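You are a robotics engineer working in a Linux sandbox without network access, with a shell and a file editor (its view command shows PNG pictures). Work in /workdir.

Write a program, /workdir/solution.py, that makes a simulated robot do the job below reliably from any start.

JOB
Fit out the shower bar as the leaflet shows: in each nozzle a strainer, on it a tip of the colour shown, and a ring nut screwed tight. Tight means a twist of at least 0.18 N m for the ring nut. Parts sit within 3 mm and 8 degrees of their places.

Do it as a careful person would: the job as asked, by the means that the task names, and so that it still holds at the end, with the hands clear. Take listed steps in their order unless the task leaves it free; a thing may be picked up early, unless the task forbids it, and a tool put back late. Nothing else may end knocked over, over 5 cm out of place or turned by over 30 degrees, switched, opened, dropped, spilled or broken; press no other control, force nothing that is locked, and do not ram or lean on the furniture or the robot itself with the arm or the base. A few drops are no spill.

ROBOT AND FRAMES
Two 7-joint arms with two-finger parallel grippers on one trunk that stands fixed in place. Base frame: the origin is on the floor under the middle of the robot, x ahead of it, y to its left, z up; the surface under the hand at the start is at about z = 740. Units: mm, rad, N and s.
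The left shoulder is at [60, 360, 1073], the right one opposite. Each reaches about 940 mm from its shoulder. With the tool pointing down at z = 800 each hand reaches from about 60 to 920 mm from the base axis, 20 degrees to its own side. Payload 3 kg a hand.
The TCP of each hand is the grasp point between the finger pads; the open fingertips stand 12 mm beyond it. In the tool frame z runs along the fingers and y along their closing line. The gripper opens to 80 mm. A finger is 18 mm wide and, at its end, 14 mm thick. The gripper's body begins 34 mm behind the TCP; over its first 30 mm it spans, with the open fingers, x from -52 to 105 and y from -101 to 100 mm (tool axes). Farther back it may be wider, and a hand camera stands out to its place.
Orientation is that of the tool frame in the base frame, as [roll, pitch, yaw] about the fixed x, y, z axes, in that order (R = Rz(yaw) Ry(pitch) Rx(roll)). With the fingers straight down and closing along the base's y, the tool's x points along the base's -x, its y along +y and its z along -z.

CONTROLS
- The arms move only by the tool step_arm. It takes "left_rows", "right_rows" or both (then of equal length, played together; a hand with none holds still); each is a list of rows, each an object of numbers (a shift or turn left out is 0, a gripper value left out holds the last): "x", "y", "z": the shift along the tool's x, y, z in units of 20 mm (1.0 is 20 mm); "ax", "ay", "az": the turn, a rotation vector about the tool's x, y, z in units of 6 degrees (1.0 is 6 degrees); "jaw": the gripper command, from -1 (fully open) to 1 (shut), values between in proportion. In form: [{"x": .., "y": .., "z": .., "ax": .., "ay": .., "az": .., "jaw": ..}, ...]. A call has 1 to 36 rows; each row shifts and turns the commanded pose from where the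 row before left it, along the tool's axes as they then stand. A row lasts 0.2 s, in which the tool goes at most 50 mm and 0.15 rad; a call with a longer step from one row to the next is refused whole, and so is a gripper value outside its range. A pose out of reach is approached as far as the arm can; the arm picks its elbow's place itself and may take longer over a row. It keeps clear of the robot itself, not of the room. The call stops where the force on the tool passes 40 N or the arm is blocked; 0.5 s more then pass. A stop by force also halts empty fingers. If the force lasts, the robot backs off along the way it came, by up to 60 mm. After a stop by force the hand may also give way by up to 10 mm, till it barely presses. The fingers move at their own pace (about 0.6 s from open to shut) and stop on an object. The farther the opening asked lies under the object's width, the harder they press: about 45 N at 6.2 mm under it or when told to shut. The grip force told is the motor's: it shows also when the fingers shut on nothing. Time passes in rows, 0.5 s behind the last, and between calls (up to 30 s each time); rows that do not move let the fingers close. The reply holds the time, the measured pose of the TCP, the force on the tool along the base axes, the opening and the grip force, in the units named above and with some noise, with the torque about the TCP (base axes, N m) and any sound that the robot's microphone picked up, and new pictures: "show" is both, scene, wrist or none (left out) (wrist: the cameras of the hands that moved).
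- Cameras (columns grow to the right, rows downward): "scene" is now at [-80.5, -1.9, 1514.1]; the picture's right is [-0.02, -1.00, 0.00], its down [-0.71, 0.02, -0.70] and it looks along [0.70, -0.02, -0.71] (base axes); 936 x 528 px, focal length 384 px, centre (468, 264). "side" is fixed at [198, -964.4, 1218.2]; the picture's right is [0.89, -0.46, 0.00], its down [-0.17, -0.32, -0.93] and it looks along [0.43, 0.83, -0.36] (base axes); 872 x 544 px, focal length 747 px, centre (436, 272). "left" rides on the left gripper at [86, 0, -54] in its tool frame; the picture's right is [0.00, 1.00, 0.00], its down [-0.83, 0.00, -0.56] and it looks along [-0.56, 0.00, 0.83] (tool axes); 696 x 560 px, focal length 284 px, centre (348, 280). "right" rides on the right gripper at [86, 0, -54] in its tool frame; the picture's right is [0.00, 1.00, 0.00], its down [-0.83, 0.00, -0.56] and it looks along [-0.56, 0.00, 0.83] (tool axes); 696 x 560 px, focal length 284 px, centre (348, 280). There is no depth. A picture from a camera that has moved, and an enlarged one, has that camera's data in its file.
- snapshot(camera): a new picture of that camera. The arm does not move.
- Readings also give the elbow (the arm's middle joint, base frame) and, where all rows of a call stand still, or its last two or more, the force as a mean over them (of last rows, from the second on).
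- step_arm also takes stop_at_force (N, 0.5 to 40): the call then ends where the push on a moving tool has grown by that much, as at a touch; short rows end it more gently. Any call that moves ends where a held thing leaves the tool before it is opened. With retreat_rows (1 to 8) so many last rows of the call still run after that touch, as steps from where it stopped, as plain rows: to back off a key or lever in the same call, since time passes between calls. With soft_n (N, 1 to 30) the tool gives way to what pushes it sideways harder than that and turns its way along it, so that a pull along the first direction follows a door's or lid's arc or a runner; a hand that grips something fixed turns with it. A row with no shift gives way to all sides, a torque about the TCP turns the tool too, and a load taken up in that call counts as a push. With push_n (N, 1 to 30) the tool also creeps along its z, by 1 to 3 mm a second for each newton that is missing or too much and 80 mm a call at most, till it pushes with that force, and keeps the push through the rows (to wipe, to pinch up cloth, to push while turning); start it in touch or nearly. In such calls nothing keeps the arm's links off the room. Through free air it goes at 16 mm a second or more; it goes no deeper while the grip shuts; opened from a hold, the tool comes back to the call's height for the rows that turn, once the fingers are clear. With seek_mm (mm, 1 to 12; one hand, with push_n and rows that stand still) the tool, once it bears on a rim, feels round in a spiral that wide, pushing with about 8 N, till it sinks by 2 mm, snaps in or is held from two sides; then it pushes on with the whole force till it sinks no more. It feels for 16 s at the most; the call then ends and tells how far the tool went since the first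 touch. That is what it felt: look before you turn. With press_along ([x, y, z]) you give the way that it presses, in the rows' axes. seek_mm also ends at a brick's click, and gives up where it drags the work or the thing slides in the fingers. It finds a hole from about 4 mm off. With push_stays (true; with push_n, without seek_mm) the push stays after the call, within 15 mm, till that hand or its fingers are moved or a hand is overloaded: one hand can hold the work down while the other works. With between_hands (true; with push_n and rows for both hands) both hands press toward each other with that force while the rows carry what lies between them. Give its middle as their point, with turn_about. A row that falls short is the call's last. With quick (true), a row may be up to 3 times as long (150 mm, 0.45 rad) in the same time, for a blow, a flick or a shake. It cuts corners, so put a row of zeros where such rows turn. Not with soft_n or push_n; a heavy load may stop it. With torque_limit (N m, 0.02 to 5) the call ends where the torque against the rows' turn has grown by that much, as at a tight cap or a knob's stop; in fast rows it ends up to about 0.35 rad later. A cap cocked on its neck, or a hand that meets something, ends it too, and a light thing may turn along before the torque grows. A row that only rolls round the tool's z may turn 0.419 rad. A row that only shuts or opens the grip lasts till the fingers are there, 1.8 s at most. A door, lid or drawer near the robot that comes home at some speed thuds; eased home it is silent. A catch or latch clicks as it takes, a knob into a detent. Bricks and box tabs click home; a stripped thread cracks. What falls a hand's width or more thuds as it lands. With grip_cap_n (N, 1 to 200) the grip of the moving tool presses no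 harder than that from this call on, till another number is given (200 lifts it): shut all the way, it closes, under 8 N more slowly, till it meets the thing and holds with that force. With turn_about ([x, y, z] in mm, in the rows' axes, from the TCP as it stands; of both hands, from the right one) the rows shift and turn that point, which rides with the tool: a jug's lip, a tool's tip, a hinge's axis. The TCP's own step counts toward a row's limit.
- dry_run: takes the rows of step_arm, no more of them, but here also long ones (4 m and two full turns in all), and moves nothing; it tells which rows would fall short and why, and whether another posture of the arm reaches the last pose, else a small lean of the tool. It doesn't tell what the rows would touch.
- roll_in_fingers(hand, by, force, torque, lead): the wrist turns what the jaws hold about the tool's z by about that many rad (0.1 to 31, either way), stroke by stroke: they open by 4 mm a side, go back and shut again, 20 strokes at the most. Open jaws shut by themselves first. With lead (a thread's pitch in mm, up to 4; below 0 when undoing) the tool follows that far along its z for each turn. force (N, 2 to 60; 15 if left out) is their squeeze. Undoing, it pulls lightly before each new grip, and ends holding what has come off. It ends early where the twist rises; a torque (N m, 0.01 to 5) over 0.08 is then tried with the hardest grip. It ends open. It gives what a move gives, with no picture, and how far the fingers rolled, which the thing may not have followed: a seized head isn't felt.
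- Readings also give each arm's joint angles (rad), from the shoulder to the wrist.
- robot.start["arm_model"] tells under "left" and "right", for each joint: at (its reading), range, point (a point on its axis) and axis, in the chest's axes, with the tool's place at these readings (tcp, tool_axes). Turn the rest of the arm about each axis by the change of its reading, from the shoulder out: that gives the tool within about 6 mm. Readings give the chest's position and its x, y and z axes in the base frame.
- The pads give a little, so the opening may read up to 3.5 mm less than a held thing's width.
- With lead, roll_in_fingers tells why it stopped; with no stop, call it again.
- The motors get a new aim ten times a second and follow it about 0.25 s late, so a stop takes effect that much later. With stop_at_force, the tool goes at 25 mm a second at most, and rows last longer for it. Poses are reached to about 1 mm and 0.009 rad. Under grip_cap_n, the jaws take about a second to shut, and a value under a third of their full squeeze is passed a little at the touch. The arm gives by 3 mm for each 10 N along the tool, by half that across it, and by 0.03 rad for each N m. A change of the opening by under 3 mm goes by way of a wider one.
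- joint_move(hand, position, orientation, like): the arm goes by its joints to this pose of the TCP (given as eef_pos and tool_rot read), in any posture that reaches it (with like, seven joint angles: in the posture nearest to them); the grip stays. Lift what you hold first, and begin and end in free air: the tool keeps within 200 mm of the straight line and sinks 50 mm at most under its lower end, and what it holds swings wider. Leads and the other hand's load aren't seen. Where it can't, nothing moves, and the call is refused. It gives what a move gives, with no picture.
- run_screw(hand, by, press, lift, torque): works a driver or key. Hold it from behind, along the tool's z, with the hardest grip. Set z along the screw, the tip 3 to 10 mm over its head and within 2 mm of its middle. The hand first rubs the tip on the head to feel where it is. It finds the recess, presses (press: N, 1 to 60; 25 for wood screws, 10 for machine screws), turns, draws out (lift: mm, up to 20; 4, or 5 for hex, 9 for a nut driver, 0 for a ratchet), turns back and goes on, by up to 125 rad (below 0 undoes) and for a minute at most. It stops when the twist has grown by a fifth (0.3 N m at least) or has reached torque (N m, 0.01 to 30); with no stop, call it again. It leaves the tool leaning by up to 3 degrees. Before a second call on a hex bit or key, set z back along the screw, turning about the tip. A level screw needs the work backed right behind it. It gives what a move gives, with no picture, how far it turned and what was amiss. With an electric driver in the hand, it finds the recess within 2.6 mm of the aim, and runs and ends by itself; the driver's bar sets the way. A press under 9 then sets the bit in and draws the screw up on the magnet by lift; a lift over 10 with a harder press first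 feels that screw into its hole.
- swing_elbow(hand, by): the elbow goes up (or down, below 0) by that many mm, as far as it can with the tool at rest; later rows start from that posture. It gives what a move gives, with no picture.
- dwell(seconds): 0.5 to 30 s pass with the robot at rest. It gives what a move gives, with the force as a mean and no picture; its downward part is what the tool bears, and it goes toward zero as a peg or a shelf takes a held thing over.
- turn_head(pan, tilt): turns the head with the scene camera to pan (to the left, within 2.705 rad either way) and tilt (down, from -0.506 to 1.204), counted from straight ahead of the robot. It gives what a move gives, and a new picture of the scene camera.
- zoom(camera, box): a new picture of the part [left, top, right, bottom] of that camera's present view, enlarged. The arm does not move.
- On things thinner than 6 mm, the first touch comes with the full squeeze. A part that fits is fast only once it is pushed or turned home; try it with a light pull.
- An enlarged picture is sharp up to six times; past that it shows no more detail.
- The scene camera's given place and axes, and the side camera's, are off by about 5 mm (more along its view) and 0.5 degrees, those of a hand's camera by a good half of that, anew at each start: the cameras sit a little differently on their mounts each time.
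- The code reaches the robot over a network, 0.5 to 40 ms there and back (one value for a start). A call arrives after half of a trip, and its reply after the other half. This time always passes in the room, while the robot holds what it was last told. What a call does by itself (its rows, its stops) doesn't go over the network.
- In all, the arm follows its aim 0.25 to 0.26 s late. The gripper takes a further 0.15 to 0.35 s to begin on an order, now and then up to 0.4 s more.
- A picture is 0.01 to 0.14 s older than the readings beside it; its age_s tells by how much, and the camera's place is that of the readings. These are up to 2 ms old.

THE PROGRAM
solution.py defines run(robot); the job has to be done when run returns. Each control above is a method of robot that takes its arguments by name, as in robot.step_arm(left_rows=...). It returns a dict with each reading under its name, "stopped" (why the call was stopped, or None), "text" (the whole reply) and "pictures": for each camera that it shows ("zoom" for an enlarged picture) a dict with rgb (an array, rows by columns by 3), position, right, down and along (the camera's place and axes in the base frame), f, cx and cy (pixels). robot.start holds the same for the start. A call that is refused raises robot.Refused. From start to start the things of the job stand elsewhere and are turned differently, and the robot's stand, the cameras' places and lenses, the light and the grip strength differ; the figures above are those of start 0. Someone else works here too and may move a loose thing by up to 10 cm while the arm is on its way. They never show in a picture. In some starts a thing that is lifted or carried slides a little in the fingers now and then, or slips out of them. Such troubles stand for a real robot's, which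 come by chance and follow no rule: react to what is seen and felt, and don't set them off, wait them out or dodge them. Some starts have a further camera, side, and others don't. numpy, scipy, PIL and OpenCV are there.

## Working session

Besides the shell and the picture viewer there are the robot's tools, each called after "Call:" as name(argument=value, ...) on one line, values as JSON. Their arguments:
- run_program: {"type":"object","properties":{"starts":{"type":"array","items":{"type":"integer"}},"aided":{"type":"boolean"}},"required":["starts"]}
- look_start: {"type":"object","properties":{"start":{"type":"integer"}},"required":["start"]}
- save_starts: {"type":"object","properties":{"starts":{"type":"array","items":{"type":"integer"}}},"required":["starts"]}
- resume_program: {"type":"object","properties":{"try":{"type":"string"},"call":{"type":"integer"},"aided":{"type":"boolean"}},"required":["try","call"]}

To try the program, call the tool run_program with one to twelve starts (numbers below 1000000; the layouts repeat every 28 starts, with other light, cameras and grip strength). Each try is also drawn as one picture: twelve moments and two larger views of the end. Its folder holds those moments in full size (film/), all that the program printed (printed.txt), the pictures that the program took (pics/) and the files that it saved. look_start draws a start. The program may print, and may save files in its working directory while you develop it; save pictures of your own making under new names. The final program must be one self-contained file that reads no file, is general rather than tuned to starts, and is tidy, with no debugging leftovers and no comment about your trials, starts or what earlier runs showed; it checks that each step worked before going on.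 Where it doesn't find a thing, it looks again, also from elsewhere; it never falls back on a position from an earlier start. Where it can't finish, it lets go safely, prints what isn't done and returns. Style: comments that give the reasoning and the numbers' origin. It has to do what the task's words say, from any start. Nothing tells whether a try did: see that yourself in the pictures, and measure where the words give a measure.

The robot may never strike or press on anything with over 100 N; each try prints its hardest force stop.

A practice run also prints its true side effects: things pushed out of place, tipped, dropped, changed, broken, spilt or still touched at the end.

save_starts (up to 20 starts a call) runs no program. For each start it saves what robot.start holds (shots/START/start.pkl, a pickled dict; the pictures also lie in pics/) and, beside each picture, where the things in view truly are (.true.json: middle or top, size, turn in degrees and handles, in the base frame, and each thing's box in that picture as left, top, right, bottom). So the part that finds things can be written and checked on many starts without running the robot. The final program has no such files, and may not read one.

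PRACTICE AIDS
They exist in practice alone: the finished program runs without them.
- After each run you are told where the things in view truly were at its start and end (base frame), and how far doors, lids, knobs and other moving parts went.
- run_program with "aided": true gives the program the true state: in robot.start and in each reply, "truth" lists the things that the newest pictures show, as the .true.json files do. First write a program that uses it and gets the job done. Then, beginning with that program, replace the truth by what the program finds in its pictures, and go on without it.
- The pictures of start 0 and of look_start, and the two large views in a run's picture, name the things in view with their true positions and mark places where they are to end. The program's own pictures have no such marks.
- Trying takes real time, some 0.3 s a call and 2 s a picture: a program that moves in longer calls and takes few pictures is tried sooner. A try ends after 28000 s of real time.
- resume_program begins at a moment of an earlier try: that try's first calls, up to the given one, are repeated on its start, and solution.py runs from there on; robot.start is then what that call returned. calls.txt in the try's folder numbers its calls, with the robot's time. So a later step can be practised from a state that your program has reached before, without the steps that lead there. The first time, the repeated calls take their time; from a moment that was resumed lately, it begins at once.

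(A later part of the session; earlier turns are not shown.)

```bash
cd /workdir && cat src/50_moves.py src/60_plan.py
```

```text
# ---------------------------------------------------------------------------------------------
# Getting about and getting one's bearings
# ---------------------------------------------------------------------------------------------

CRUISE_Z = NOZZLE_Z + 31 + 13            # the top of a fitted tip, and room to spare


class Trouble(Exception):
    """A step did not go as planned. The job looks again and plans anew."""


class GiveUp(Exception):
    """There is no safe way to go on."""


class Crew:
    """The two arms at the bench. One works while the other waits out of its way."""

    def __init__(self, robot):
        self.robot = robot
        self.arms = [Arm(robot, 'right'), Arm(robot, 'left')]
        self.bench = Bench()

    @staticmethod
    def parking(arm):
        """Out to the side; the left arm with its hand 50 mm off the wall and its upper arm upright."""
        return Pose(np.array([440.0, -400.0, 1020.0] if arm.sign < 0 else [530.0, min(470.0, arm.wall_y - 150), 980.0]))

    def spare_room(self, arm, pose):
        """The arm's spare reach, or less where it comes near the parked one."""
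        other = self.arms[arm is self.arms[0]]
        return min(arm.spare_reach(pose), length((pose.tcp - self.parking(other).tcp) * LEVEL) - 280)

    def is_parked(self, arm):
        return arm is None or length(arm.tcp - self.parking(arm).tcp) < 20

    def park(self, arm):
        if not self.is_parked(arm):
            self.route(arm, self.parking(arm))

    def travel(self, arm, goal, **options):
        self.park(self.arms[arm is self.arms[0]])
        self.route(arm, goal, **options)

    @staticmethod
    def lifted(pose, skin):
        """The pose, raised if need be till the hand and its load pass over all but the leaflet."""
        return pose.shifted(UP * max(0.0, CRUISE_Z - pose.carry(skin)[:, 2].min()))

    def route(self, arm, goal, skin=None, opening=None):
        """Straight up, across, and straight down to the goal. Where the way across would graze
        the leaflet or the wall or leave the arm's reach, it is taken nearer to the robot. For a
        big turn the hand stands upright, so that the last joint alone makes it."""
        skin = hand_skin(round(max(arm.opening, opening or 0))) if skin is None else skin
        start, end = self.lifted(arm.pose, skin), self.lifted(goal, skin)
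        tall = [block for block in self.bench.blocks() if block.slope or block.top > CRUISE_Z] if self.bench.bar else []
        need = min(12, clearance(start, skin, tall) - 1, clearance(end, skin, tall) - 1)
        upright = abs(end.yaw - start.yaw) > 45 * DEG and max(abs(start.lean), abs(end.lean)) > 22 * DEG

        def drawn_back(pose, pull):
            tcp = pose.tcp + min(pull, length((pose.tcp - arm.shoulder) * LEVEL) - 480) * -heading(arm.azimuth(pose.tcp))
            tcp[2] = max(start.tcp[2], end.tcp[2]) if pull else tcp[2]
            return self.lifted(Pose(tcp if pull else pose.tcp, pose.yaw, 0.0 if upright else pose.lean), skin)

        for pull in range(0, 401, 50):
            corners = [start, drawn_back(start, pull), drawn_back(end, pull), end]
            steps = [step for a, b in zip(corners, corners[1:]) for step in a.steps_to(b, 40)]
            if all(arm.spare_reach(step) > 0 and clearance(step, skin, tall) >= need
                   and step.carry(skin)[:, 2].min() > CRUISE_Z - 6 for step in steps):
                break
        # The fingers change their opening only once they are up and clear.
        if opening is not None and abs(opening - arm.opening) > 3:
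            stop = arm.follow([start]) or arm.follow(corners[1:] + [goal], opening=opening)
        else:
            stop = arm.follow(corners + [goal])
        self.check(arm, goal, stop)

    @staticmethod
    def check(arm, goal, stop):
        if stop:
            raise Trouble(stop)
        if length(arm.tcp - goal.tcp) > 8 or length(rotvec(goal.axes @ arm.axes.T)) > 0.04:
            raise Trouble(f'the {arm.side} arm does not reach its pose')

    def hover(self, arm, point, height, turned=0.0, lean=0.0):
        """Take the open hand that high over the point, or as near to that as it can go. `turned`
        counts from the arm's own direction. Returns False if there is no such place."""
        skin, blocks, azimuth = hand_skin(80), self.bench.blocks(), arm.azimuth(point)
        for out in sorted(range(-375, 200, 15), key=abs):
            pose = Pose(point + out * heading(azimuth) + (height + max(0, -out / 3)) * UP, azimuth + turned, lean)
            if self.spare_room(arm, pose) > 10 and clearance(pose, skin, blocks) > 15:
                self.travel(arm, pose, opening=80)
                return True
        return False

    def nearest_arm(self, point):
        return min(self.arms, key=lambda arm: length(point - arm.shoulder))

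    # --- the first look round ---

    def get_bearings(self):
        """Find the fixtures and the parts, and set both hand cameras true on the way."""
        pictures = []
        for x, y in ((600, 230), (540, 150), (700, 180)):
            for arm in self.arms:
                self.route(arm, Pose(np.array([x, y * arm.sign, 1060.0])), opening=80)
                pictures.append((arm, arm.snapshot()))
                if len(pictures) <= 2:
                    arm.wood = wood_tint(arm.view(pictures[-1][1], 80))
            self.bench.find_bar([arm.view(picture, 80) for arm, picture in pictures])
            if self.bench.bar:
                break
        else:
            raise GiveUp('the shower bar is not to be seen')
        self.bench.find_leaflet_and_holder([arm.view(picture, 80) for arm, picture in pictures])
        for arm in self.arms:
            arm.wall_y = self.bench.bar.centre[1] + WALL_Y
        for arm in self.arms:
            self.calibrate(arm)
        views = [arm.view(picture, 80) for arm, picture in pictures]
        self.bench.find_leaflet_and_holder(views)
        for view in views:
            self.bench.update(view)

    def calibrate(self, arm):
        """Find how the camera sits on the hand, and just where the bar is.

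        The camera is some 3 mm and 0.3 degrees off its told place, and a tip has under 1 mm of
        play. Seen with the hand turned and leant both ways, from near and far, the nozzles' rims
        stay in one place only if the mount is right.
        """
        bar, own = self.bench.bar, 2 + arm.sign
        rims = []                        # (nozzle, camera as told, pixel of the rim's middle)
        slack = np.array([3, 3, 3, 0.01, 0.01, 0.01, 20, 20, 4, 0.1])

        def rim_at(q, index):
            return Fixture(bar.centre + q[6:9], bar.angle + q[9]).point(0, (index - 2) * NOZZLE_PITCH, NOZZLE_Z + q[8])

        def misses(q):
            return np.concatenate([(told.remounted(q[:6]).project(rim_at(q, i)) - pixel) / told.scale(rim_at(q, i))
                                   for i, told, pixel in rims] + [np.zeros(0)])

        q = np.zeros(10)
        for height, turned, lean in ((170, 0, 0), (50, 0, 0), (60, 80, -20), (70, 80, 20), (70, -80, 20), (60, -80, -20)):
            if not self.hover(arm, rim_at(q, own), height, turned * DEG, lean * DEG):
                continue
            roam = 14 if height > 100 else 7
            for index in range(5) if height > 100 else (own, own + arm.sign):
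                picture = arm.zoom(rim_at(q, index), 18 + roam)
                view = arm.view(picture, arm.opening)
                rim, support = fit_part([view], Part('steel', rim_at(q, index), UP), (20, 20, 3, 0, 0, 0), roam)
                if support > 0.3:
                    rims.append((index, arm.told_camera(picture), view.camera.project(rim.foot)))
            q = least_squares(lambda q: np.append(misses(q), 0.1 * q / slack), q, x_scale=slack,
                              loss='soft_l1', f_scale=0.3).x
            arm.mount = q[:6]
        if len(rims) < 9 or np.median(abs(misses(q))) > 0.3:
            raise GiveUp(f'the {arm.side} camera does not see the nozzles clearly')
        # The first arm says where the bar is; the other's figures are shifted to agree with it.
        if arm is self.arms[0]:
            self.bench.bar = Fixture(at_height(rim_at(q, 2), BENCH_Z), bar.angle + q[9])
        arm.offset = arm.offset + self.bench.nozzle(own).foot - rim_at(q, own)
        return q, misses(q)


def wood_tint(view):
    """Wood fills most of the bench's near half, so the median there is its tint."""
    x, y = np.meshgrid(np.arange(450, 800, 10.0), np.arange(-450, 400, 10.0))
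    points = np.stack([x, y, np.full_like(x, BENCH_Z)], -1).reshape(-1, 3)
    return np.median(sample(view.tint, view.camera.project(points[view.shows(points)])), 0)


# ---------------------------------------------------------------------------------------------
# Choosing grips
# ---------------------------------------------------------------------------------------------

# The TCP's height over a standing part's foot: the pads then hold the strainer's collar, the
# tip's body clear of its flange, and the nut's upper half.
GRIP_STANDING = {STRAINER: 33.0, TIP: 20.0, NUT: 22.0}
# The same along a fallen part, far enough from the foot for the fingers to clear the bench once
# the part has been stood up.
GRIP_FALLEN = {STRAINER: 28.0, TIP: 16.0, NUT: 19.0}
# Let go at a smaller tilt than this, a part drops back onto its foot (about half its tipping angle).
RIGHTS_ITSELF = {STRAINER: 5 * DEG, TIP: 27 * DEG, NUT: 25 * DEG}
STANDING = 12 * DEG
SCREW_OPENING = 47
# The arm strays from its path by about 1 mm, at worst by 2.5. Where nothing else will do, a gap
# within that is tried too: the hand goes down gently and stops at a touch.
SAFE_GAP, LEAST_GAP = 2.5, 0.0
LEANS = [0.0] + [sign * a * DEG for a in range(7, 57, 7) for sign in (-1, 1)]


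@dataclass
class Move:
    """Pick a part up, and fit it on a nozzle or (with none given) stand it on a free spot."""
    cost: float
    arm: Arm
    part: Part
    pick: Pose
    opening: float
    put: Pose = None
    nozzle: int = None


def in_hand(part, tcp, axes):
    """The part in the tool frame."""
    return Part(part.colour, (part.foot - tcp) @ axes, part.axis @ axes)


def held_at(held, tcp, axes):
    return held.moved(tcp, axes)


def righting_lean(held):
    """The lean of the hand at which the held part stands upright."""
    return -math.atan2(held.axis[0], -held.axis[2])


def opening_for(part, yaw, play):
    return round(np.ptp(part.hoops(part.shape.section) @ heading(yaw + math.pi / 2)) + 2 * play)


def headroom(pose, skin):
    """How far the hand is off the bench."""
    return pose.tcp[2] + (skin @ pose.axes[2]).min() - BENCH_Z


def purchase(part, pose):
    """How many mm of the part's flank lie between the pads (18 x 18 mm), well in from their edges."""
    (_, low), (_, high) = part.shape.flanks[-1]
    line = (part.foot + np.outer(np.arange(low + 0.5, high), part.axis) - pose.tcp) @ pose.axes
    return float((np.clip(8 - abs(line[:, 0]), 0, 1) * np.clip(9.5 - abs(line[:, 2] - 1), 0, 1)).sum())


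class Planner:
    """Looks for poses that the arm reaches and that keep the whole hand clear of everything.

    Costs are in rough units of "awkwardness": ten degrees of lean cost 1, a stop on the bench on
    the way costs 7, and a gap under 9 mm costs the more the narrower it is.
    """

    def __init__(self, crew):
        self.crew, self.bench = crew, crew.bench
        self.failed = []                 # (arm, pose) that looked possible and were not

    def has_failed(self, arm, pose):
        """One failure may have been bad luck."""
        return sum(arm is a and length(pose.tcp - p.tcp) + 100 * math.hypot(pose.yaw - p.yaw, pose.lean - p.lean) < 12
                   for a, p in self.failed) > 1

    def cost(self, arm, pose, opening, blocks):
        skin = hand_skin(opening)
        if self.crew.spare_room(arm, pose) < 10 or headroom(pose, skin) < 1.9 or self.has_failed(arm, pose):
            return math.inf
        gap = clearance(pose, skin, blocks)
        return math.inf if gap < SAFE_GAP else abs(pose.lean) / (10 * DEG) + 0.15 * shortfall(gap, 9) ** 2

    def stance(self, arm, pose_at, yaws, opening, blocks):
        """The cheapest of the poses at these yaws, which come in order of preference."""
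        best = math.inf, None
        for rank, yaw in enumerate(yaws):
            pose = pose_at(yaw)
            if 0.04 * rank + abs(pose.lean) / (10 * DEG) < best[0]:
                cost = 0.04 * rank + self.cost(arm, pose, opening, blocks)
                best = (cost, pose) if cost < best[0] else best
        return best

    def all_yaws(self, arm, point, best=None):
        """Every 15 degrees from square to the bar, by their distance from the arm's own direction."""
        best = arm.azimuth(point) if best is None else best
        yaws = [wrap(self.bench.bar.angle + a * DEG, arm.middle_yaw(point)) for a in range(0, 360, 15)]
        return sorted(yaws, key=lambda yaw: abs(yaw - best))

    @staticmethod
    def grip_pose(part, yaw, lean):
        along = (GRIP_STANDING if part.tilt < STANDING else GRIP_FALLEN)[part.shape]
        tcp = part.foot + along * part.axis
        closing = heading(yaw + math.pi / 2)
        tcp = tcp + closing * ((part.middle - tcp) @ closing)
        fingertips = 12 * math.cos(lean) + 9.5 * abs(math.sin(lean))
        return Pose(at_height(tcp, max(tcp[2], BENCH_Z + 2 + fingertips)), yaw, lean)

    def pick(self, arm, part, lean, blocks, yaws=None):
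        """(cost, pose, opening). Where room is short, the fingers open less wide."""
        best = math.inf, None, None
        for extra, play in ((0.0, 7), (1.5, 4)):
            for group in [self.all_yaws(arm, part.foot)] if yaws is None else [[yaw] for yaw in yaws]:
                if extra < best[0]:
                    opening = opening_for(part, group[0], play)
                    cost, pose = self.stance(arm, lambda yaw: self.grip_pose(part, yaw, lean), group, opening, blocks)
                    best = (cost + extra, pose, opening) if cost + extra < best[0] else best
        return best

    def tight_pick(self, arm, part, blocks):
        """Like pick, for a part against the bar or at the end of the arm's reach: yaw and lean are
        free, and the pads may take it by its top and near their edge."""
        def pose_at(q):
            yaw, lean, ahead, up = q
            return self.grip_pose(part, yaw * DEG, lean * DEG).shifted(ahead * heading(yaw * DEG) + abs(up) * UP)

        def weigh(q):
            """The cost, and by how much the pose misses what is needed at the least."""
            pose = pose_at(q)
            skin = hand_skin(opening_for(part, pose.yaw, 4))
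            gap, reach, hold = clearance(pose, skin, blocks), self.crew.spare_room(arm, pose), purchase(part, pose)
            return (abs(pose.lean) / (10 * DEG) + 0.15 * shortfall(gap, 9) ** 2 + 0.05 * shortfall(reach, 10) ** 2
                    + 0.25 * shortfall(hold, 8) ** 2 + 0.02 * (q[2] ** 2 + q[3] ** 2),
                    shortfall(gap, LEAST_GAP) + shortfall(reach, 1.5) + shortfall(hold, 2.5)
                    + shortfall(headroom(pose, skin), 1.9) + self.has_failed(arm, pose))

        def strain(q):
            return np.dot(weigh(q), (1, 20))

        seeds = [min(([yaw / DEG, lean, ahead, 3] for lean in range(-40, 41, 10) for ahead in (-4, 4)), key=strain)
                 for yaw in self.all_yaws(arm, part.foot)]
        best = math.inf, None, None
        for seed in sorted(seeds, key=strain)[:5]:
            for size in (6, -3, 1.5):
                seed = minimize(strain, seed, method='Nelder-Mead', options={
                    'initial_simplex': seed + size * np.eye(5, 4, -1), 'maxfev': 120, 'xatol': 0.2, 'fatol': 0.1}).x
            cost, missed = weigh(seed)
            if missed < 0.1 and cost < best[0]:
                best = cost, pose_at(seed), opening_for(part, seed[0] * DEG, 4)
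        return best

    def can_pick(self, part, blocks):
        return any(self.pick(arm, part, lean, blocks)[0] < 5 for lean in LEANS[:7] for arm in self.crew.arms)

    def direct(self, part, index):
        """From where it stands straight onto the nozzle. The hand may turn about the vertical on
        the way, but has to keep its lean for the part to stay upright."""
        best = Move(math.inf, None, part, None, 0)
        if part.tilt > STANDING:
            return best
        tcp = self.bench.nozzle(index).foot + (SEAT[part.shape] + GRIP_STANDING[part.shape] + RELEASE[part.shape]) * UP
        at_part, at_nozzle = self.bench.blocks([part]), self.bench.blocks_round(index, [part])
        for lean in LEANS[:11]:
            for arm in self.crew.arms:
                if 2 * abs(lean) / (10 * DEG) >= best.cost:
                    return best
                put_cost, put = self.stance(arm, lambda yaw: Pose(tcp, yaw, lean), self.all_yaws(arm, tcp),
                                            opening_for(part, 0, 6), at_nozzle)
                if put_cost < best.cost:
                    cost, pick, opening = self.pick(arm, part, lean, at_part)
                    cost += put_cost + length(tcp - arm.shoulder) / 1000
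                    if cost < best.cost:
                        best = Move(cost, arm, part, pick, opening, put, index)
        return best

    def free_spots(self, near, but=()):
        """Places that both hands reach upright, the roomiest first."""
        blocks, spots = self.bench.blocks(but), []
        for x in range(430, 680, 30):
            for y in range(-240, 241, 30):
                spot = np.array([x, y, BENCH_Z + 5])
                if all(self.crew.spare_room(arm, Pose(spot, arm.azimuth(spot))) > 10 for arm in self.crew.arms):
                    room = min(block.clearance(spot[None]) for block in blocks)
                    spots.append((min(room, 120) - 0.04 * length(spot - near), room, at_height(spot, BENCH_Z)))
        return [spot for _, room, spot in sorted(spots, key=lambda entry: -entry[0]) if room > 30][:3]

    def set_down(self, arm, held, pose, spots, blocks):
        """(cost, pose) that stands the held part on the bench, for a hand now at `pose`. Where the
        hand cannot lean that far, the part is laid on its side, to be stood up with a new grip."""
        hoops, upright = held.hoops(held.shape.section), righting_lean(held)
        options = []                     # (extra cost, lean)
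        if abs(held.axis[1]) < math.sin(15 * DEG):
            for short in np.arange(0, RIGHTS_ITSELF[held.shape], 2 * DEG):
                options.append((short / (3 * DEG), upright - math.copysign(short, upright)))
            flat = upright - math.copysign(90 * DEG, upright)
            options += [(15 + short / (5 * DEG), flat - math.copysign(short, flat))
                        for short in np.arange(0, 26, 5) * DEG]
        else:                            # held end to end or askew: it is put down as it lay
            options = [(15.0, pose.lean)]
        best = math.inf, None
        for extra, lean in options:
            for spot in spots:
                def pose_at(yaw):
                    axes = tool_axes(yaw, lean)
                    return Pose(at_height(spot - axes @ held.middle, BENCH_Z - (hoops @ axes[2]).min()), yaw, lean)
                if abs(lean) < 65 * DEG and extra + abs(lean) / (10 * DEG) < best[0]:
                    # Fingers that point away from the robot leave the wrist the most play.
                    easiest = pose.yaw if abs(lean) < 22 * DEG or abs(lean - pose.lean) < 10 * DEG else (
                        arm.azimuth(spot) - (lean < 0) * arm.sign * math.pi)
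                    cost, put = self.stance(arm, pose_at, self.all_yaws(arm, spot, easiest), 56, blocks)
                    best = (cost + extra, put) if cost + extra < best[0] else best
        return best

    def relay(self, part):
        """To a free spot, where either hand can take it afresh; a fallen part is stood up on the
        way. For that the fingers close across it, and the hand then tips over by the part's tilt."""
        best = Move(math.inf, None, part, None, 0)
        blocks, spots = self.bench.blocks([part]), self.free_spots(part.foot, [part])
        arms = [arm for arm in self.crew.arms if length(part.middle - arm.shoulder) < 965]

        def consider(arm, cost, pick, opening):
            nonlocal best
            cost += 7 + length(part.foot - arm.shoulder) / 1000
            if cost < best.cost:
                cost += self.set_down(arm, in_hand(part, pick.tcp, pick.axes), pick, spots, blocks)[0]
                best = Move(cost, arm, part, pick, opening) if cost < best.cost else best

        lying = STANDING < part.tilt < math.pi - STANDING
        bearing = math.atan2(part.axis[1], part.axis[0])
        for lean in np.arange(-52, 29, 4) * DEG if part.tilt > STANDING else LEANS[:7]:
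            for arm in arms:
                yaws = [wrap(bearing + k * math.pi, arm.middle_yaw(part.foot)) for k in (0, 1)]
                for choice in ([yaw] for yaw in yaws) if lying else [None]:
                    if 7 + abs(lean) / (10 * DEG) < best.cost:
                        consider(arm, *self.pick(arm, part, lean, blocks, choice))
        if best.cost > (11 if part.tilt < STANDING else 40):
            for arm in arms:
                consider(arm, *self.tight_pick(arm, part, blocks))
        return best

    def strokes(self, index):
        """(arm, pose at the start of a stroke, its angle) for screwing: the longest clockwise
        stroke to be had, with the hand upright if it can be."""
        tcp = self.bench.nozzle(index).foot + (NUT_TIGHT + GRIP_STANDING[NUT]) * UP
        blocks, skin = self.bench.blocks_round(index), hand_skin(SCREW_OPENING)
        best, step = (0.0, None), 7 * DEG
        for lean in LEANS[:11]:
            for arm in sorted(self.crew.arms, key=lambda arm: length(tcp - arm.shoulder)):
                worth, run = 1 / (1 + abs(lean) / (30 * DEG)), 0
                for yaw in arm.middle_yaw(tcp) + np.arange(-20, 21) * step if 40 * worth > best[0] else ():
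                    pose = Pose(tcp, yaw, lean)
                    free = (self.crew.spare_room(arm, pose) > 6 and not self.has_failed(arm, pose)
                            and clearance(pose, skin, blocks) > SAFE_GAP + 1)
                    run = run + 1 if free else 0
                    if run > 3 and (run - 1) * worth > best[0]:
                        best = (run - 1) * worth, (arm, pose, (run - 1) * step)
        return best[1]
```

```bash
cd /workdir && cat src/70_job.py
```

```text
# ---------------------------------------------------------------------------------------------
# The job
# ---------------------------------------------------------------------------------------------

# The leaflet's steps 2 to 6: which parts go on which nozzles, and as which layer.
LEAFLET = [('green', (0, 1, 2, 3, 4), 0), ('red', (0, 4), 1), ('yellow', (1, 3), 1), ('blue', (2,), 1),
           ('black', (0, 1, 2, 3, 4), 2)]
NAME = {'green': 'strainer', 'red': 'red tip', 'yellow': 'yellow tip', 'blue': 'blue tip', 'black': 'ring nut'}
SEEN = 0.3                               # edge support: right poses give 0.4 and more, wrong ones under 0.2
EXAMINED = 0.2                           # mm of doubt left after a close look from two sides
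SQUEEZE = 20                             # N: firm, and the pads do not yet tip a part over their edge
# Stopped no higher than this over its seat, a part is past the edge of what it goes into or onto.
ENTERED = {STRAINER: 14.0, TIP: 3.2, NUT: 2.6}
PUSH = 8.0                               # N: enough for a chamfer to draw the hand a mm aside
THREAD_PITCH = 2.0


class Job:

    def __init__(self, robot):
        self.robot = robot
        self.crew = Crew(robot)
        self.bench = self.crew.bench
        self.planner = Planner(self.crew)
        self.tight = set()
        self.held = self.carrier = None   # the part in the fingers (tool frame), and the arm that has it
        self.last_at = np.array([600.0, 0.0, BENCH_Z])       # where to look first for a missing part

    # --- what is left to do ---

    def open_nozzles(self, colour):
        return [i for c, nozzles, layer in LEAFLET if c == colour for i in nozzles if len(self.bench.stacks[i]) <= layer]

    def missing(self):
        return [colour for colour in SHAPE
                if sum(p.colour == colour for p in self.bench.loose) < len(self.open_nozzles(colour))]

    def left_to_do(self):
        return ([f'no {NAME[colour]} on nozzle {i + 1}' for colour in SHAPE for i in self.open_nozzles(colour)]
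                + [f'nut {i + 1} is not tight' for i in range(5) if len(self.bench.stacks[i]) == 3 and i not in self.tight])

    def run(self):
        try:
            self.crew.get_bearings()
            # A smooth run takes about 25 steps.
            for _ in range(90):
                if not self.left_to_do():
                    break
                try:
                    self.step()
                except Trouble as trouble:
                    print(trouble)
                    self.free_hands()
        except (Trouble, GiveUp, self.robot.Refused) as reason:
            print('Stopping:', reason)
        self.stand_back()
        print('Not done (nozzles from the right): ' + ', '.join(self.left_to_do()) if self.left_to_do()
              else 'The shower bar is fitted out.')

    def step(self):
        for index, stack in enumerate(self.bench.stacks):
            if len(stack) == 3 and index not in self.tight:
                return self.screw(index)
        if self.missing():
            self.search()
        awkward = [part for part in self.bench.loose if self.is_awkward(part)]
        for part in awkward:             # every mm counts there
            if part.doubt > 1:
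                return self.examine(part)
        move = self.next_move(awkward)
        if self.fetch(move):
            self.put_down() if move.nozzle is None else self.fit(move)

    def is_awkward(self, part):
        """Has it fallen, or will no plain grip do for it once the nozzles are filled?"""
        nozzles = [self.bench.nozzle(i).foot for i in range(5)]
        fitted = [Block(at, 0, (0, 0), NOZZLE_Z + height, radius) for at in nozzles for height, radius in ((31, 9), (21, 19))]
        return part.tilt > STANDING or not self.planner.can_pick(part, self.bench.fixed_blocks() + fitted)

    def next_move(self, awkward):
        # Awkward parts are brought into the open first, while the bar is still low.
        for part in awkward:
            move = self.planner.relay(part)
            if move.arm:
                return move
        # Like parts go to the nozzles in their order from right to left, which spares hand-overs.
        colour = next(colour for colour, _, _ in LEAFLET if self.open_nozzles(colour))
        nozzles = self.open_nozzles(colour)
        parts = sorted((p for p in self.bench.loose if p.colour == colour), key=lambda p: p.doubt)[:len(nozzles)]
        parts.sort(key=lambda p: p.foot[1])
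        moves = [self.planner.direct(part, index) for part, index in zip(parts, nozzles)]
        best = min(moves, key=lambda move: move.cost + 0.5 * self.crew.is_parked(move.arm))
        if best.cost > 8:
            # Going by way of the bench helps only a part that is not yet standing free.
            best = min([best] + [self.planner.relay(p) for p in parts if p not in awkward and not self.stands_free(p)],
                       key=lambda move: move.cost)
        if best.arm:
            return best
        # Perhaps a neighbour is in the way.
        for part in self.bench.loose:
            if any(0 < length(part.middle - other.middle) < 70 for other in parts):
                move = self.planner.relay(part)
                if move.arm:
                    return move
        raise GiveUp(f'no hand can get at a {NAME[colour]}')

    def stands_free(self, part):
        blocks = self.bench.blocks([part])
        return part.tilt < STANDING and all(
            self.planner.pick(arm, part, 0.0, blocks)[0] < 1 and self.planner.pick(arm, part, -21 * DEG, blocks)[0] < 4
            for arm in self.crew.arms)

    # --- finding parts ---

    def search(self):
        """Look over the bench, from near the last trouble outwards, till no part is missing:
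        first facing the bar, then along it from either side."""
        self.bench.ghosts.clear()
        points = [self.bench.bar.point(x, y) for x in (-330, -170, -10) for y in (-450, -150, 150, 450)]
        points = [at_height(self.last_at, BENCH_Z)] + sorted(points, key=lambda point: length(point - self.last_at))
        for turned in (0, 80, -80):
            for point in points:
                arm = self.crew.nearest_arm(point)
                if self.crew.hover(arm, point, 260, turned * DEG):
                    self.bench.update(arm.look())
                if not self.missing():
                    return
        raise GiveUp('nowhere to be seen: ' + ', '.join(NAME[colour] for colour in self.missing()))

    def examine(self, part):
        """Look closely from two sides at a part that is not as expected, and note how it lies."""
        arm = self.crew.nearest_arm(part.foot)
        for sides in ((-45, 45), (-100, 0), (0, 100)):
            views, patches = [], []
            for turned in sides:
                self.crew.hover(arm, part.core, 100, turned * DEG, -7 * DEG)
                view = arm.look(part.core, 48)
                scale, expected = view.camera.scale(part.core), view.camera.project(part.core)
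                found = [(length(pixels_of(patch).mean(0) - expected) / scale, patch)
                         for patch in view.patches(part.colour, self.bench.blind(view, part.colour))
                         if patch.sum() > (0.8 * part.shape.radius * scale) ** 2]
                views.append(view)
                patches += [min(found, key=lambda entry: entry[0])[1]] if found else []
            fits = [fit_part(views, part, (3, 3, 3, 0.1, 0.1, 0.1), 5)]
            fits += [any_pose(views, patches, part.colour)] if len(patches) == 2 else []
            seen, support = max(fits, key=lambda fit: fit[1])
            if support > SEEN - 0.03:
                part.take_pose(seen)
                part.doubt = EXAMINED
                self.bench.loose = [p for p in self.bench.loose
                                    if p.colour != part.colour or length(p.core - part.core) > 14] + [part]
                return
            if not patches:
                break
        self.bench.loose.remove(part)
        self.bench.ghosts.append(part)

    # --- handling parts ---

    def fetch(self, move):
        """Pick the part up. Returns False if it is not as the plan took it to be."""
        arm, part, skin = move.arm, move.part, hand_skin(move.opening)
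        self.last_at, planned = part.foot, part.copy()

        def follow_part():
            """The planned grip, shifted to where the part is now, if it can still be had."""
            pose = move.pick.shifted((part.middle - planned.middle) * LEVEL)
            gap, was = (clearance(p, skin, self.bench.blocks([part])) for p in (pose, move.pick))
            free = gap > min(SAFE_GAP, was) - 1 and arm.spare_reach(pose) > 0.5
            return pose if free and part.axis @ planned.axis > 0.98 else None

        # Someone may have moved it, or set another part beside it: a wide look from above first.
        self.reach(arm, self.crew.lifted(move.pick, skin), move.pick, opening=move.opening)
        self.bench.update(arm.look())
        if part not in self.bench.loose or not follow_part():
            return False
        self.reach(arm, follow_part().shifted(40 * UP), move.pick, straight=True)
        view = arm.look(part.middle, 32)
        seen, support = fit_part([view], part, (4, 4, 0.15, 0.005, 0.005, 0.2), 6)
        if part.shape is NUT and part.tilt < STANDING:       # upside down, it has the same outline
            flipped = Part(part.colour, seen.foot + NUT.height * seen.axis, -seen.axis)
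            support *= support > fit_part([view], flipped, (1, 1, 0.15, 0, 0, 0), 2)[1]
        # From this pose the bar may hide the part; then what was seen from elsewhere has to do.
        if part.doubt > EXAMINED or (support > SEEN and length(seen.middle - part.middle) > 1.5):
            if support < SEEN:
                self.examine(part)
                return False
            part.take_pose(seen)
        pick = follow_part()
        if not pick:
            return False

        self.reach(arm, pick.shifted(30 * UP), move.pick, straight=True)
        arm.settle(pick.shifted(30 * UP))
        # After a touch near the end of the way, the pads may still have enough of the part.
        if not arm.slide(-30 * UP, 4, stop_at_force=5):
            arm.settle(pick)
        if purchase(part, arm.pose) > 1:
            arm.grip(0, SQUEEZE)
        if not 10 < arm.opening < move.opening - 3:
            part.doubt = 5.0
            self.planner.failed.append((arm, pick))
            arm.grip(move.opening)
            raise Trouble(f'the fingers got no hold of a {NAME[part.colour]}')
        # While the part still rests on the bench its height is known, so one picture tells just
        # how it sits in the fingers.
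        view = arm.look(part.middle, 32)
        seen, support = fit_part([view], part, (1.5, 1.5, 0.15, 0.02, 0.02, 0.15), 3)
        self.held, self.carrier = in_hand(seen if support > SEEN else part, view.hand_tcp, view.hand_axes), arm
        self.bench.loose.remove(part)
        way_out = self.bench.way_out(part)
        if (way_out.any() and arm.slide(way_out + UP, 2)) or arm.slide(20 * UP, 5):
            raise Trouble(f'the {NAME[part.colour]} did not come up')
        return True

    def reach(self, arm, pose, plan, straight=False, **options):
        """Go to a pose of a plan. If the arm cannot take it, that plan is not tried again."""
        try:
            self.crew.check(arm, pose, arm.follow([pose], 25)) if straight else self.crew.travel(arm, pose, **options)
        except Trouble:
            if not arm.reply['stopped']:
                self.planner.failed.append((arm, plan))
            raise

    def carry(self, pose, plan):
        skin = np.concatenate([hand_skin(round(self.carrier.opening)), self.held.hoops(self.held.shape.section, 12)])
        self.reach(self.carrier, pose, plan, skin=skin)

    def check_grip(self, view):
        """Bring the held part's pose up to date. If it slips, it sinks or pivots between the pads.
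        Returns False if the picture does not show it about where it was."""
        hand = turn(self.carrier.pose.yaw * UP)
        seen, support = fit_part([view], held_at(self.held, view.hand_tcp, view.hand_axes),
                                 (0.3, 0.3, 2.5, 0.01, 0.06, 0), 6, hand, view.hand_tcp - 5 * UP)
        if support > SEEN:
            self.held = in_hand(seen, view.hand_tcp, view.hand_axes)
        return support > SEEN

    def let_go(self):
        """Open and rise straight off the part. Returns it as it was left."""
        arm = self.carrier
        part = held_at(self.held, arm.tcp, arm.axes)
        self.held = None
        arm.grip(arm.opening + 14)
        arm.slide(40 * UP, 10)
        return part

    def put_down(self):
        """Stand the held part on a free spot, or lay it there."""
        arm = self.carrier
        for final in (False, True):      # planned anew after a look at how it hangs now
            spots = self.planner.free_spots(arm.tcp) if not final else [spot]
            put = self.planner.set_down(arm, self.held, arm.pose, spots, self.bench.blocks())[1]
            if put is None:
                raise GiveUp('no room to put a part down')
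            spot = at_height(put.carry(self.held.middle), BENCH_Z)
            if not final or abs(put.yaw - arm.pose.yaw) + abs(put.lean - arm.pose.lean) > 8 * DEG:
                self.carry(put.shifted(25 * UP), put)
            if not final:
                self.check_grip(arm.look(held_at(self.held, arm.tcp, arm.axes).middle, 32))
        self.reach(arm, put.shifted(8 * UP), put, straight=True)
        arm.settle(put.shifted(8 * UP))
        arm.slide(-9 * UP, 1, stop_at_force=2.5)
        part = self.let_go()
        if part.tilt < RIGHTS_ITSELF[part.shape] + 5 * DEG:
            part = Part(part.colour, at_height(part.foot, BENCH_Z), UP)
        part.doubt = 5.0
        self.last_at = part.foot
        self.bench.loose.append(part)

    def fit(self, move):
        """Put the held part on its nozzle, and see that it sits."""
        arm, index, shape = move.arm, move.nozzle, move.part.shape
        nozzle, stack = self.bench.nozzle(index), self.bench.stacks[index]
        below = stack[-1] if stack else nozzle
        mouth = below.foot[2] + below.shape.height           # where the part's foot first can touch
        seat = NOZZLE_Z + SEAT[shape]

        def over(point, z):
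            """The pose that holds the part upright with its foot there."""
            pose = Pose(np.zeros(3), move.put.yaw, righting_lean(self.held))
            return pose.shifted(at_height(point, z) - pose.carry(self.held.foot))

        self.carry(over(below.foot, mouth + 30), move.put)
        # The arm strays by about as much as a tip has play, so a second go at the same aim often
        # does it; then the aim is varied, most of all along the line of sight.
        for ahead, aside in ((0, 0), (0, 0), (1, 0), (-1, 0), (0, 0.8), (0, -0.8), (2, 0), (-2, 0)):
            view = arm.look(at_height(below.foot, mouth + 22), 44)
            if not self.check_grip(view) or abs(righting_lean(self.held) - move.put.lean) > 8 * DEG:
                raise Trouble(f'the {NAME[move.part.colour]} has shifted in the fingers')
            seen, support = fit_part([view], below, (1, 1, 0.1, 0.01, 0.01, 0), 3, above=showing(below))
            if support < SEEN - 0.05 and stack:
                self.bench.loose.append(stack.pop())
                raise Trouble(f'the {NAME[below.colour]} on nozzle {index + 1} is out of its place')
            target = seen.foot + seen.axis * seen.shape.height if support > SEEN - 0.05 else below.foot
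            if shape is NUT:             # it has to pass over both, and can push the tip along
                target = (target + nozzle.foot) / 2
            # Held part and target come from one picture; only their difference is used.
            target = target + arm.tcp - view.hand_tcp + turn(move.put.yaw * UP) @ [ahead, aside, 0]
            self.reach(arm, over(target, mouth + 3), move.put, straight=True)
            arm.settle(over(target, mouth + 3))
            depth = arm.tcp[2] - over(target, seat + RELEASE[shape]).tcp[2]
            stop = arm.slide(-depth * UP, 1, stop_at_force=PUSH)
            if arm.opening < 10:
                raise Trouble(f'the {NAME[move.part.colour]} has dropped')
            if not stop or arm.tcp[2] < over(target, seat + ENTERED[shape]).tcp[2]:
                break
            self.reach(arm, over(target, mouth + 30), move.put, straight=True)
        else:
            raise Trouble(f'the {NAME[move.part.colour]} does not go onto nozzle {index + 1}')

        self.let_go()
        part = Part(move.part.colour, at_height(target, seat), UP)
        self.last_at = part.foot
        seen, support = fit_part([arm.look(part.middle, 32)], part, (0.7, 0.7, 0.7, 0.03, 0.03, 0), 5, above=showing(part))
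        if support > SEEN and length(seen.foot - at_height(nozzle.foot, seat)) < 2.8 and seen.tilt < 6 * DEG:
            stack.append(Part(part.colour, at_height(seen.foot, seat), UP))
        else:
            self.bench.loose.append(part)
            self.examine(part)
            if part in self.bench.loose and length(part.foot - at_height(nozzle.foot, seat)) < 2.5 and part.tilt < 6 * DEG:
                self.bench.loose.remove(part)
                stack.append(part)

    def screw(self, index):
        """Run the nut down with a light grip, tighten it with a firm one, and see that it is home."""
        stack, home = self.bench.stacks[index], Part('black', self.bench.nozzle(index).foot + NUT_TIGHT * UP, UP)
        nut, plan = stack[2], self.planner.strokes(index)
        if plan is None:
            raise GiveUp(f'no hand can turn nut {index + 1}')
        arm, start, stroke = plan

        def round_nut(yaw):
            return Pose(start.tcp + (nut.foot[2] - home.foot[2]) * UP, yaw, start.lean)

        def height_after(angle):
            return np.clip(nut.foot[2] + THREAD_PITCH * angle / (2 * math.pi), home.foot[2], NOZZLE_Z + SEAT[NUT])

        def turn_nut(yaw, angle, squeeze, **options):
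            """One stroke that follows the thread. Returns whether the torque ended it."""
            self.crew.check(arm, round_nut(yaw), arm.follow([round_nut(yaw)], 6))
            arm.settle(round_nut(yaw))
            arm.grip(0, squeeze)
            if not 30 < arm.opening < 40:
                raise Trouble(f'the fingers do not find nut {index + 1}')
            stop = arm.twist(angle, sink=nut.foot[2] - height_after(angle), **options)
            nut.foot[2] = height_after(arm.pose.yaw - yaw)
            arm.grip(SCREW_OPENING)
            return 'torque' in (stop or '')

        def lower_hand():
            self.reach(arm, start.shifted(35 * UP), start, opening=SCREW_OPENING)
            self.crew.check(arm, round_nut(start.yaw), arm.follow([round_nut(start.yaw)], 6, stop_at_force=8))

        lower_hand()
        # Running free the nut takes about 0.02 N m. At 15 N the pads slip at about 0.3 N m, so
        # running into the stop at speed does no harm. Two turns should do; three and a half may.
        firm = False
        for _ in range(math.ceil(7 * math.pi / stroke) + 1):
            if turn_nut(start.yaw, -stroke, 15, torque_limit=0.14):
                # Twice the 0.18 N m asked for, as the torque reading is good to about 0.05 N m.
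                firm = turn_nut(min(start.yaw, max(arm.pose.yaw, start.yaw - stroke + 0.6)), -0.6, 35,
                                pace=0.02, torque_limit=0.38)
                if firm:
                    break
        arm.slide(40 * UP, 10)
        seen, support = fit_part([arm.look(home.middle, 32)], home, (0.3, 0.3, 3, 0.03, 0.03, 0), 6)
        nut.foot[2] = seen.foot[2] if support > SEEN else nut.foot[2]
        if firm and nut.foot[2] < home.foot[2] + 1.8:
            stack[2] = home
            self.tight.add(index)
            return
        # Cocked, or never caught by the thread: undo it, to be lifted off and put on anew.
        lower_hand()
        for _ in range(math.ceil(5 * math.pi / stroke)):
            turn_nut(start.yaw - stroke, stroke, 35, torque_limit=0.7)
        arm.slide(40 * UP, 10)
        self.bench.loose.append(stack.pop())
        raise Trouble(f'nut {index + 1} did not screw home')

    # --- when something has gone wrong ---

    def free_hands(self):
        """Put down what is still held, and give what has fallen time to come to rest."""
        for _ in range(3):
            if self.held and self.carrier.opening < 10:
                self.held, self.last_at = None, self.carrier.tcp
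                self.robot.dwell(seconds=2.5)
            if not self.held:
                break
            try:
                self.put_down()
            except Trouble as trouble:
                print(trouble)
        else:
            raise GiveUp('a part cannot be put down')
        for arm in self.crew.arms:
            if arm.opening < 40 and arm.reply[arm.side + '_grip_force'] > 3:
                arm.grip(arm.opening + 14)

    def stand_back(self):
        for action in (self.free_hands, *(lambda arm=arm: self.crew.park(arm) for arm in self.crew.arms)):
            try:
                action()
            except (Trouble, GiveUp, self.robot.Refused) as reason:
                print('While standing back:', reason)


def showing(part):
    """From what height a fitted part shows: a strainer's basket is down in the nozzle."""
    return 20.0 if part.shape is STRAINER else -1.0


def run(robot):
    Job(robot).run()
```

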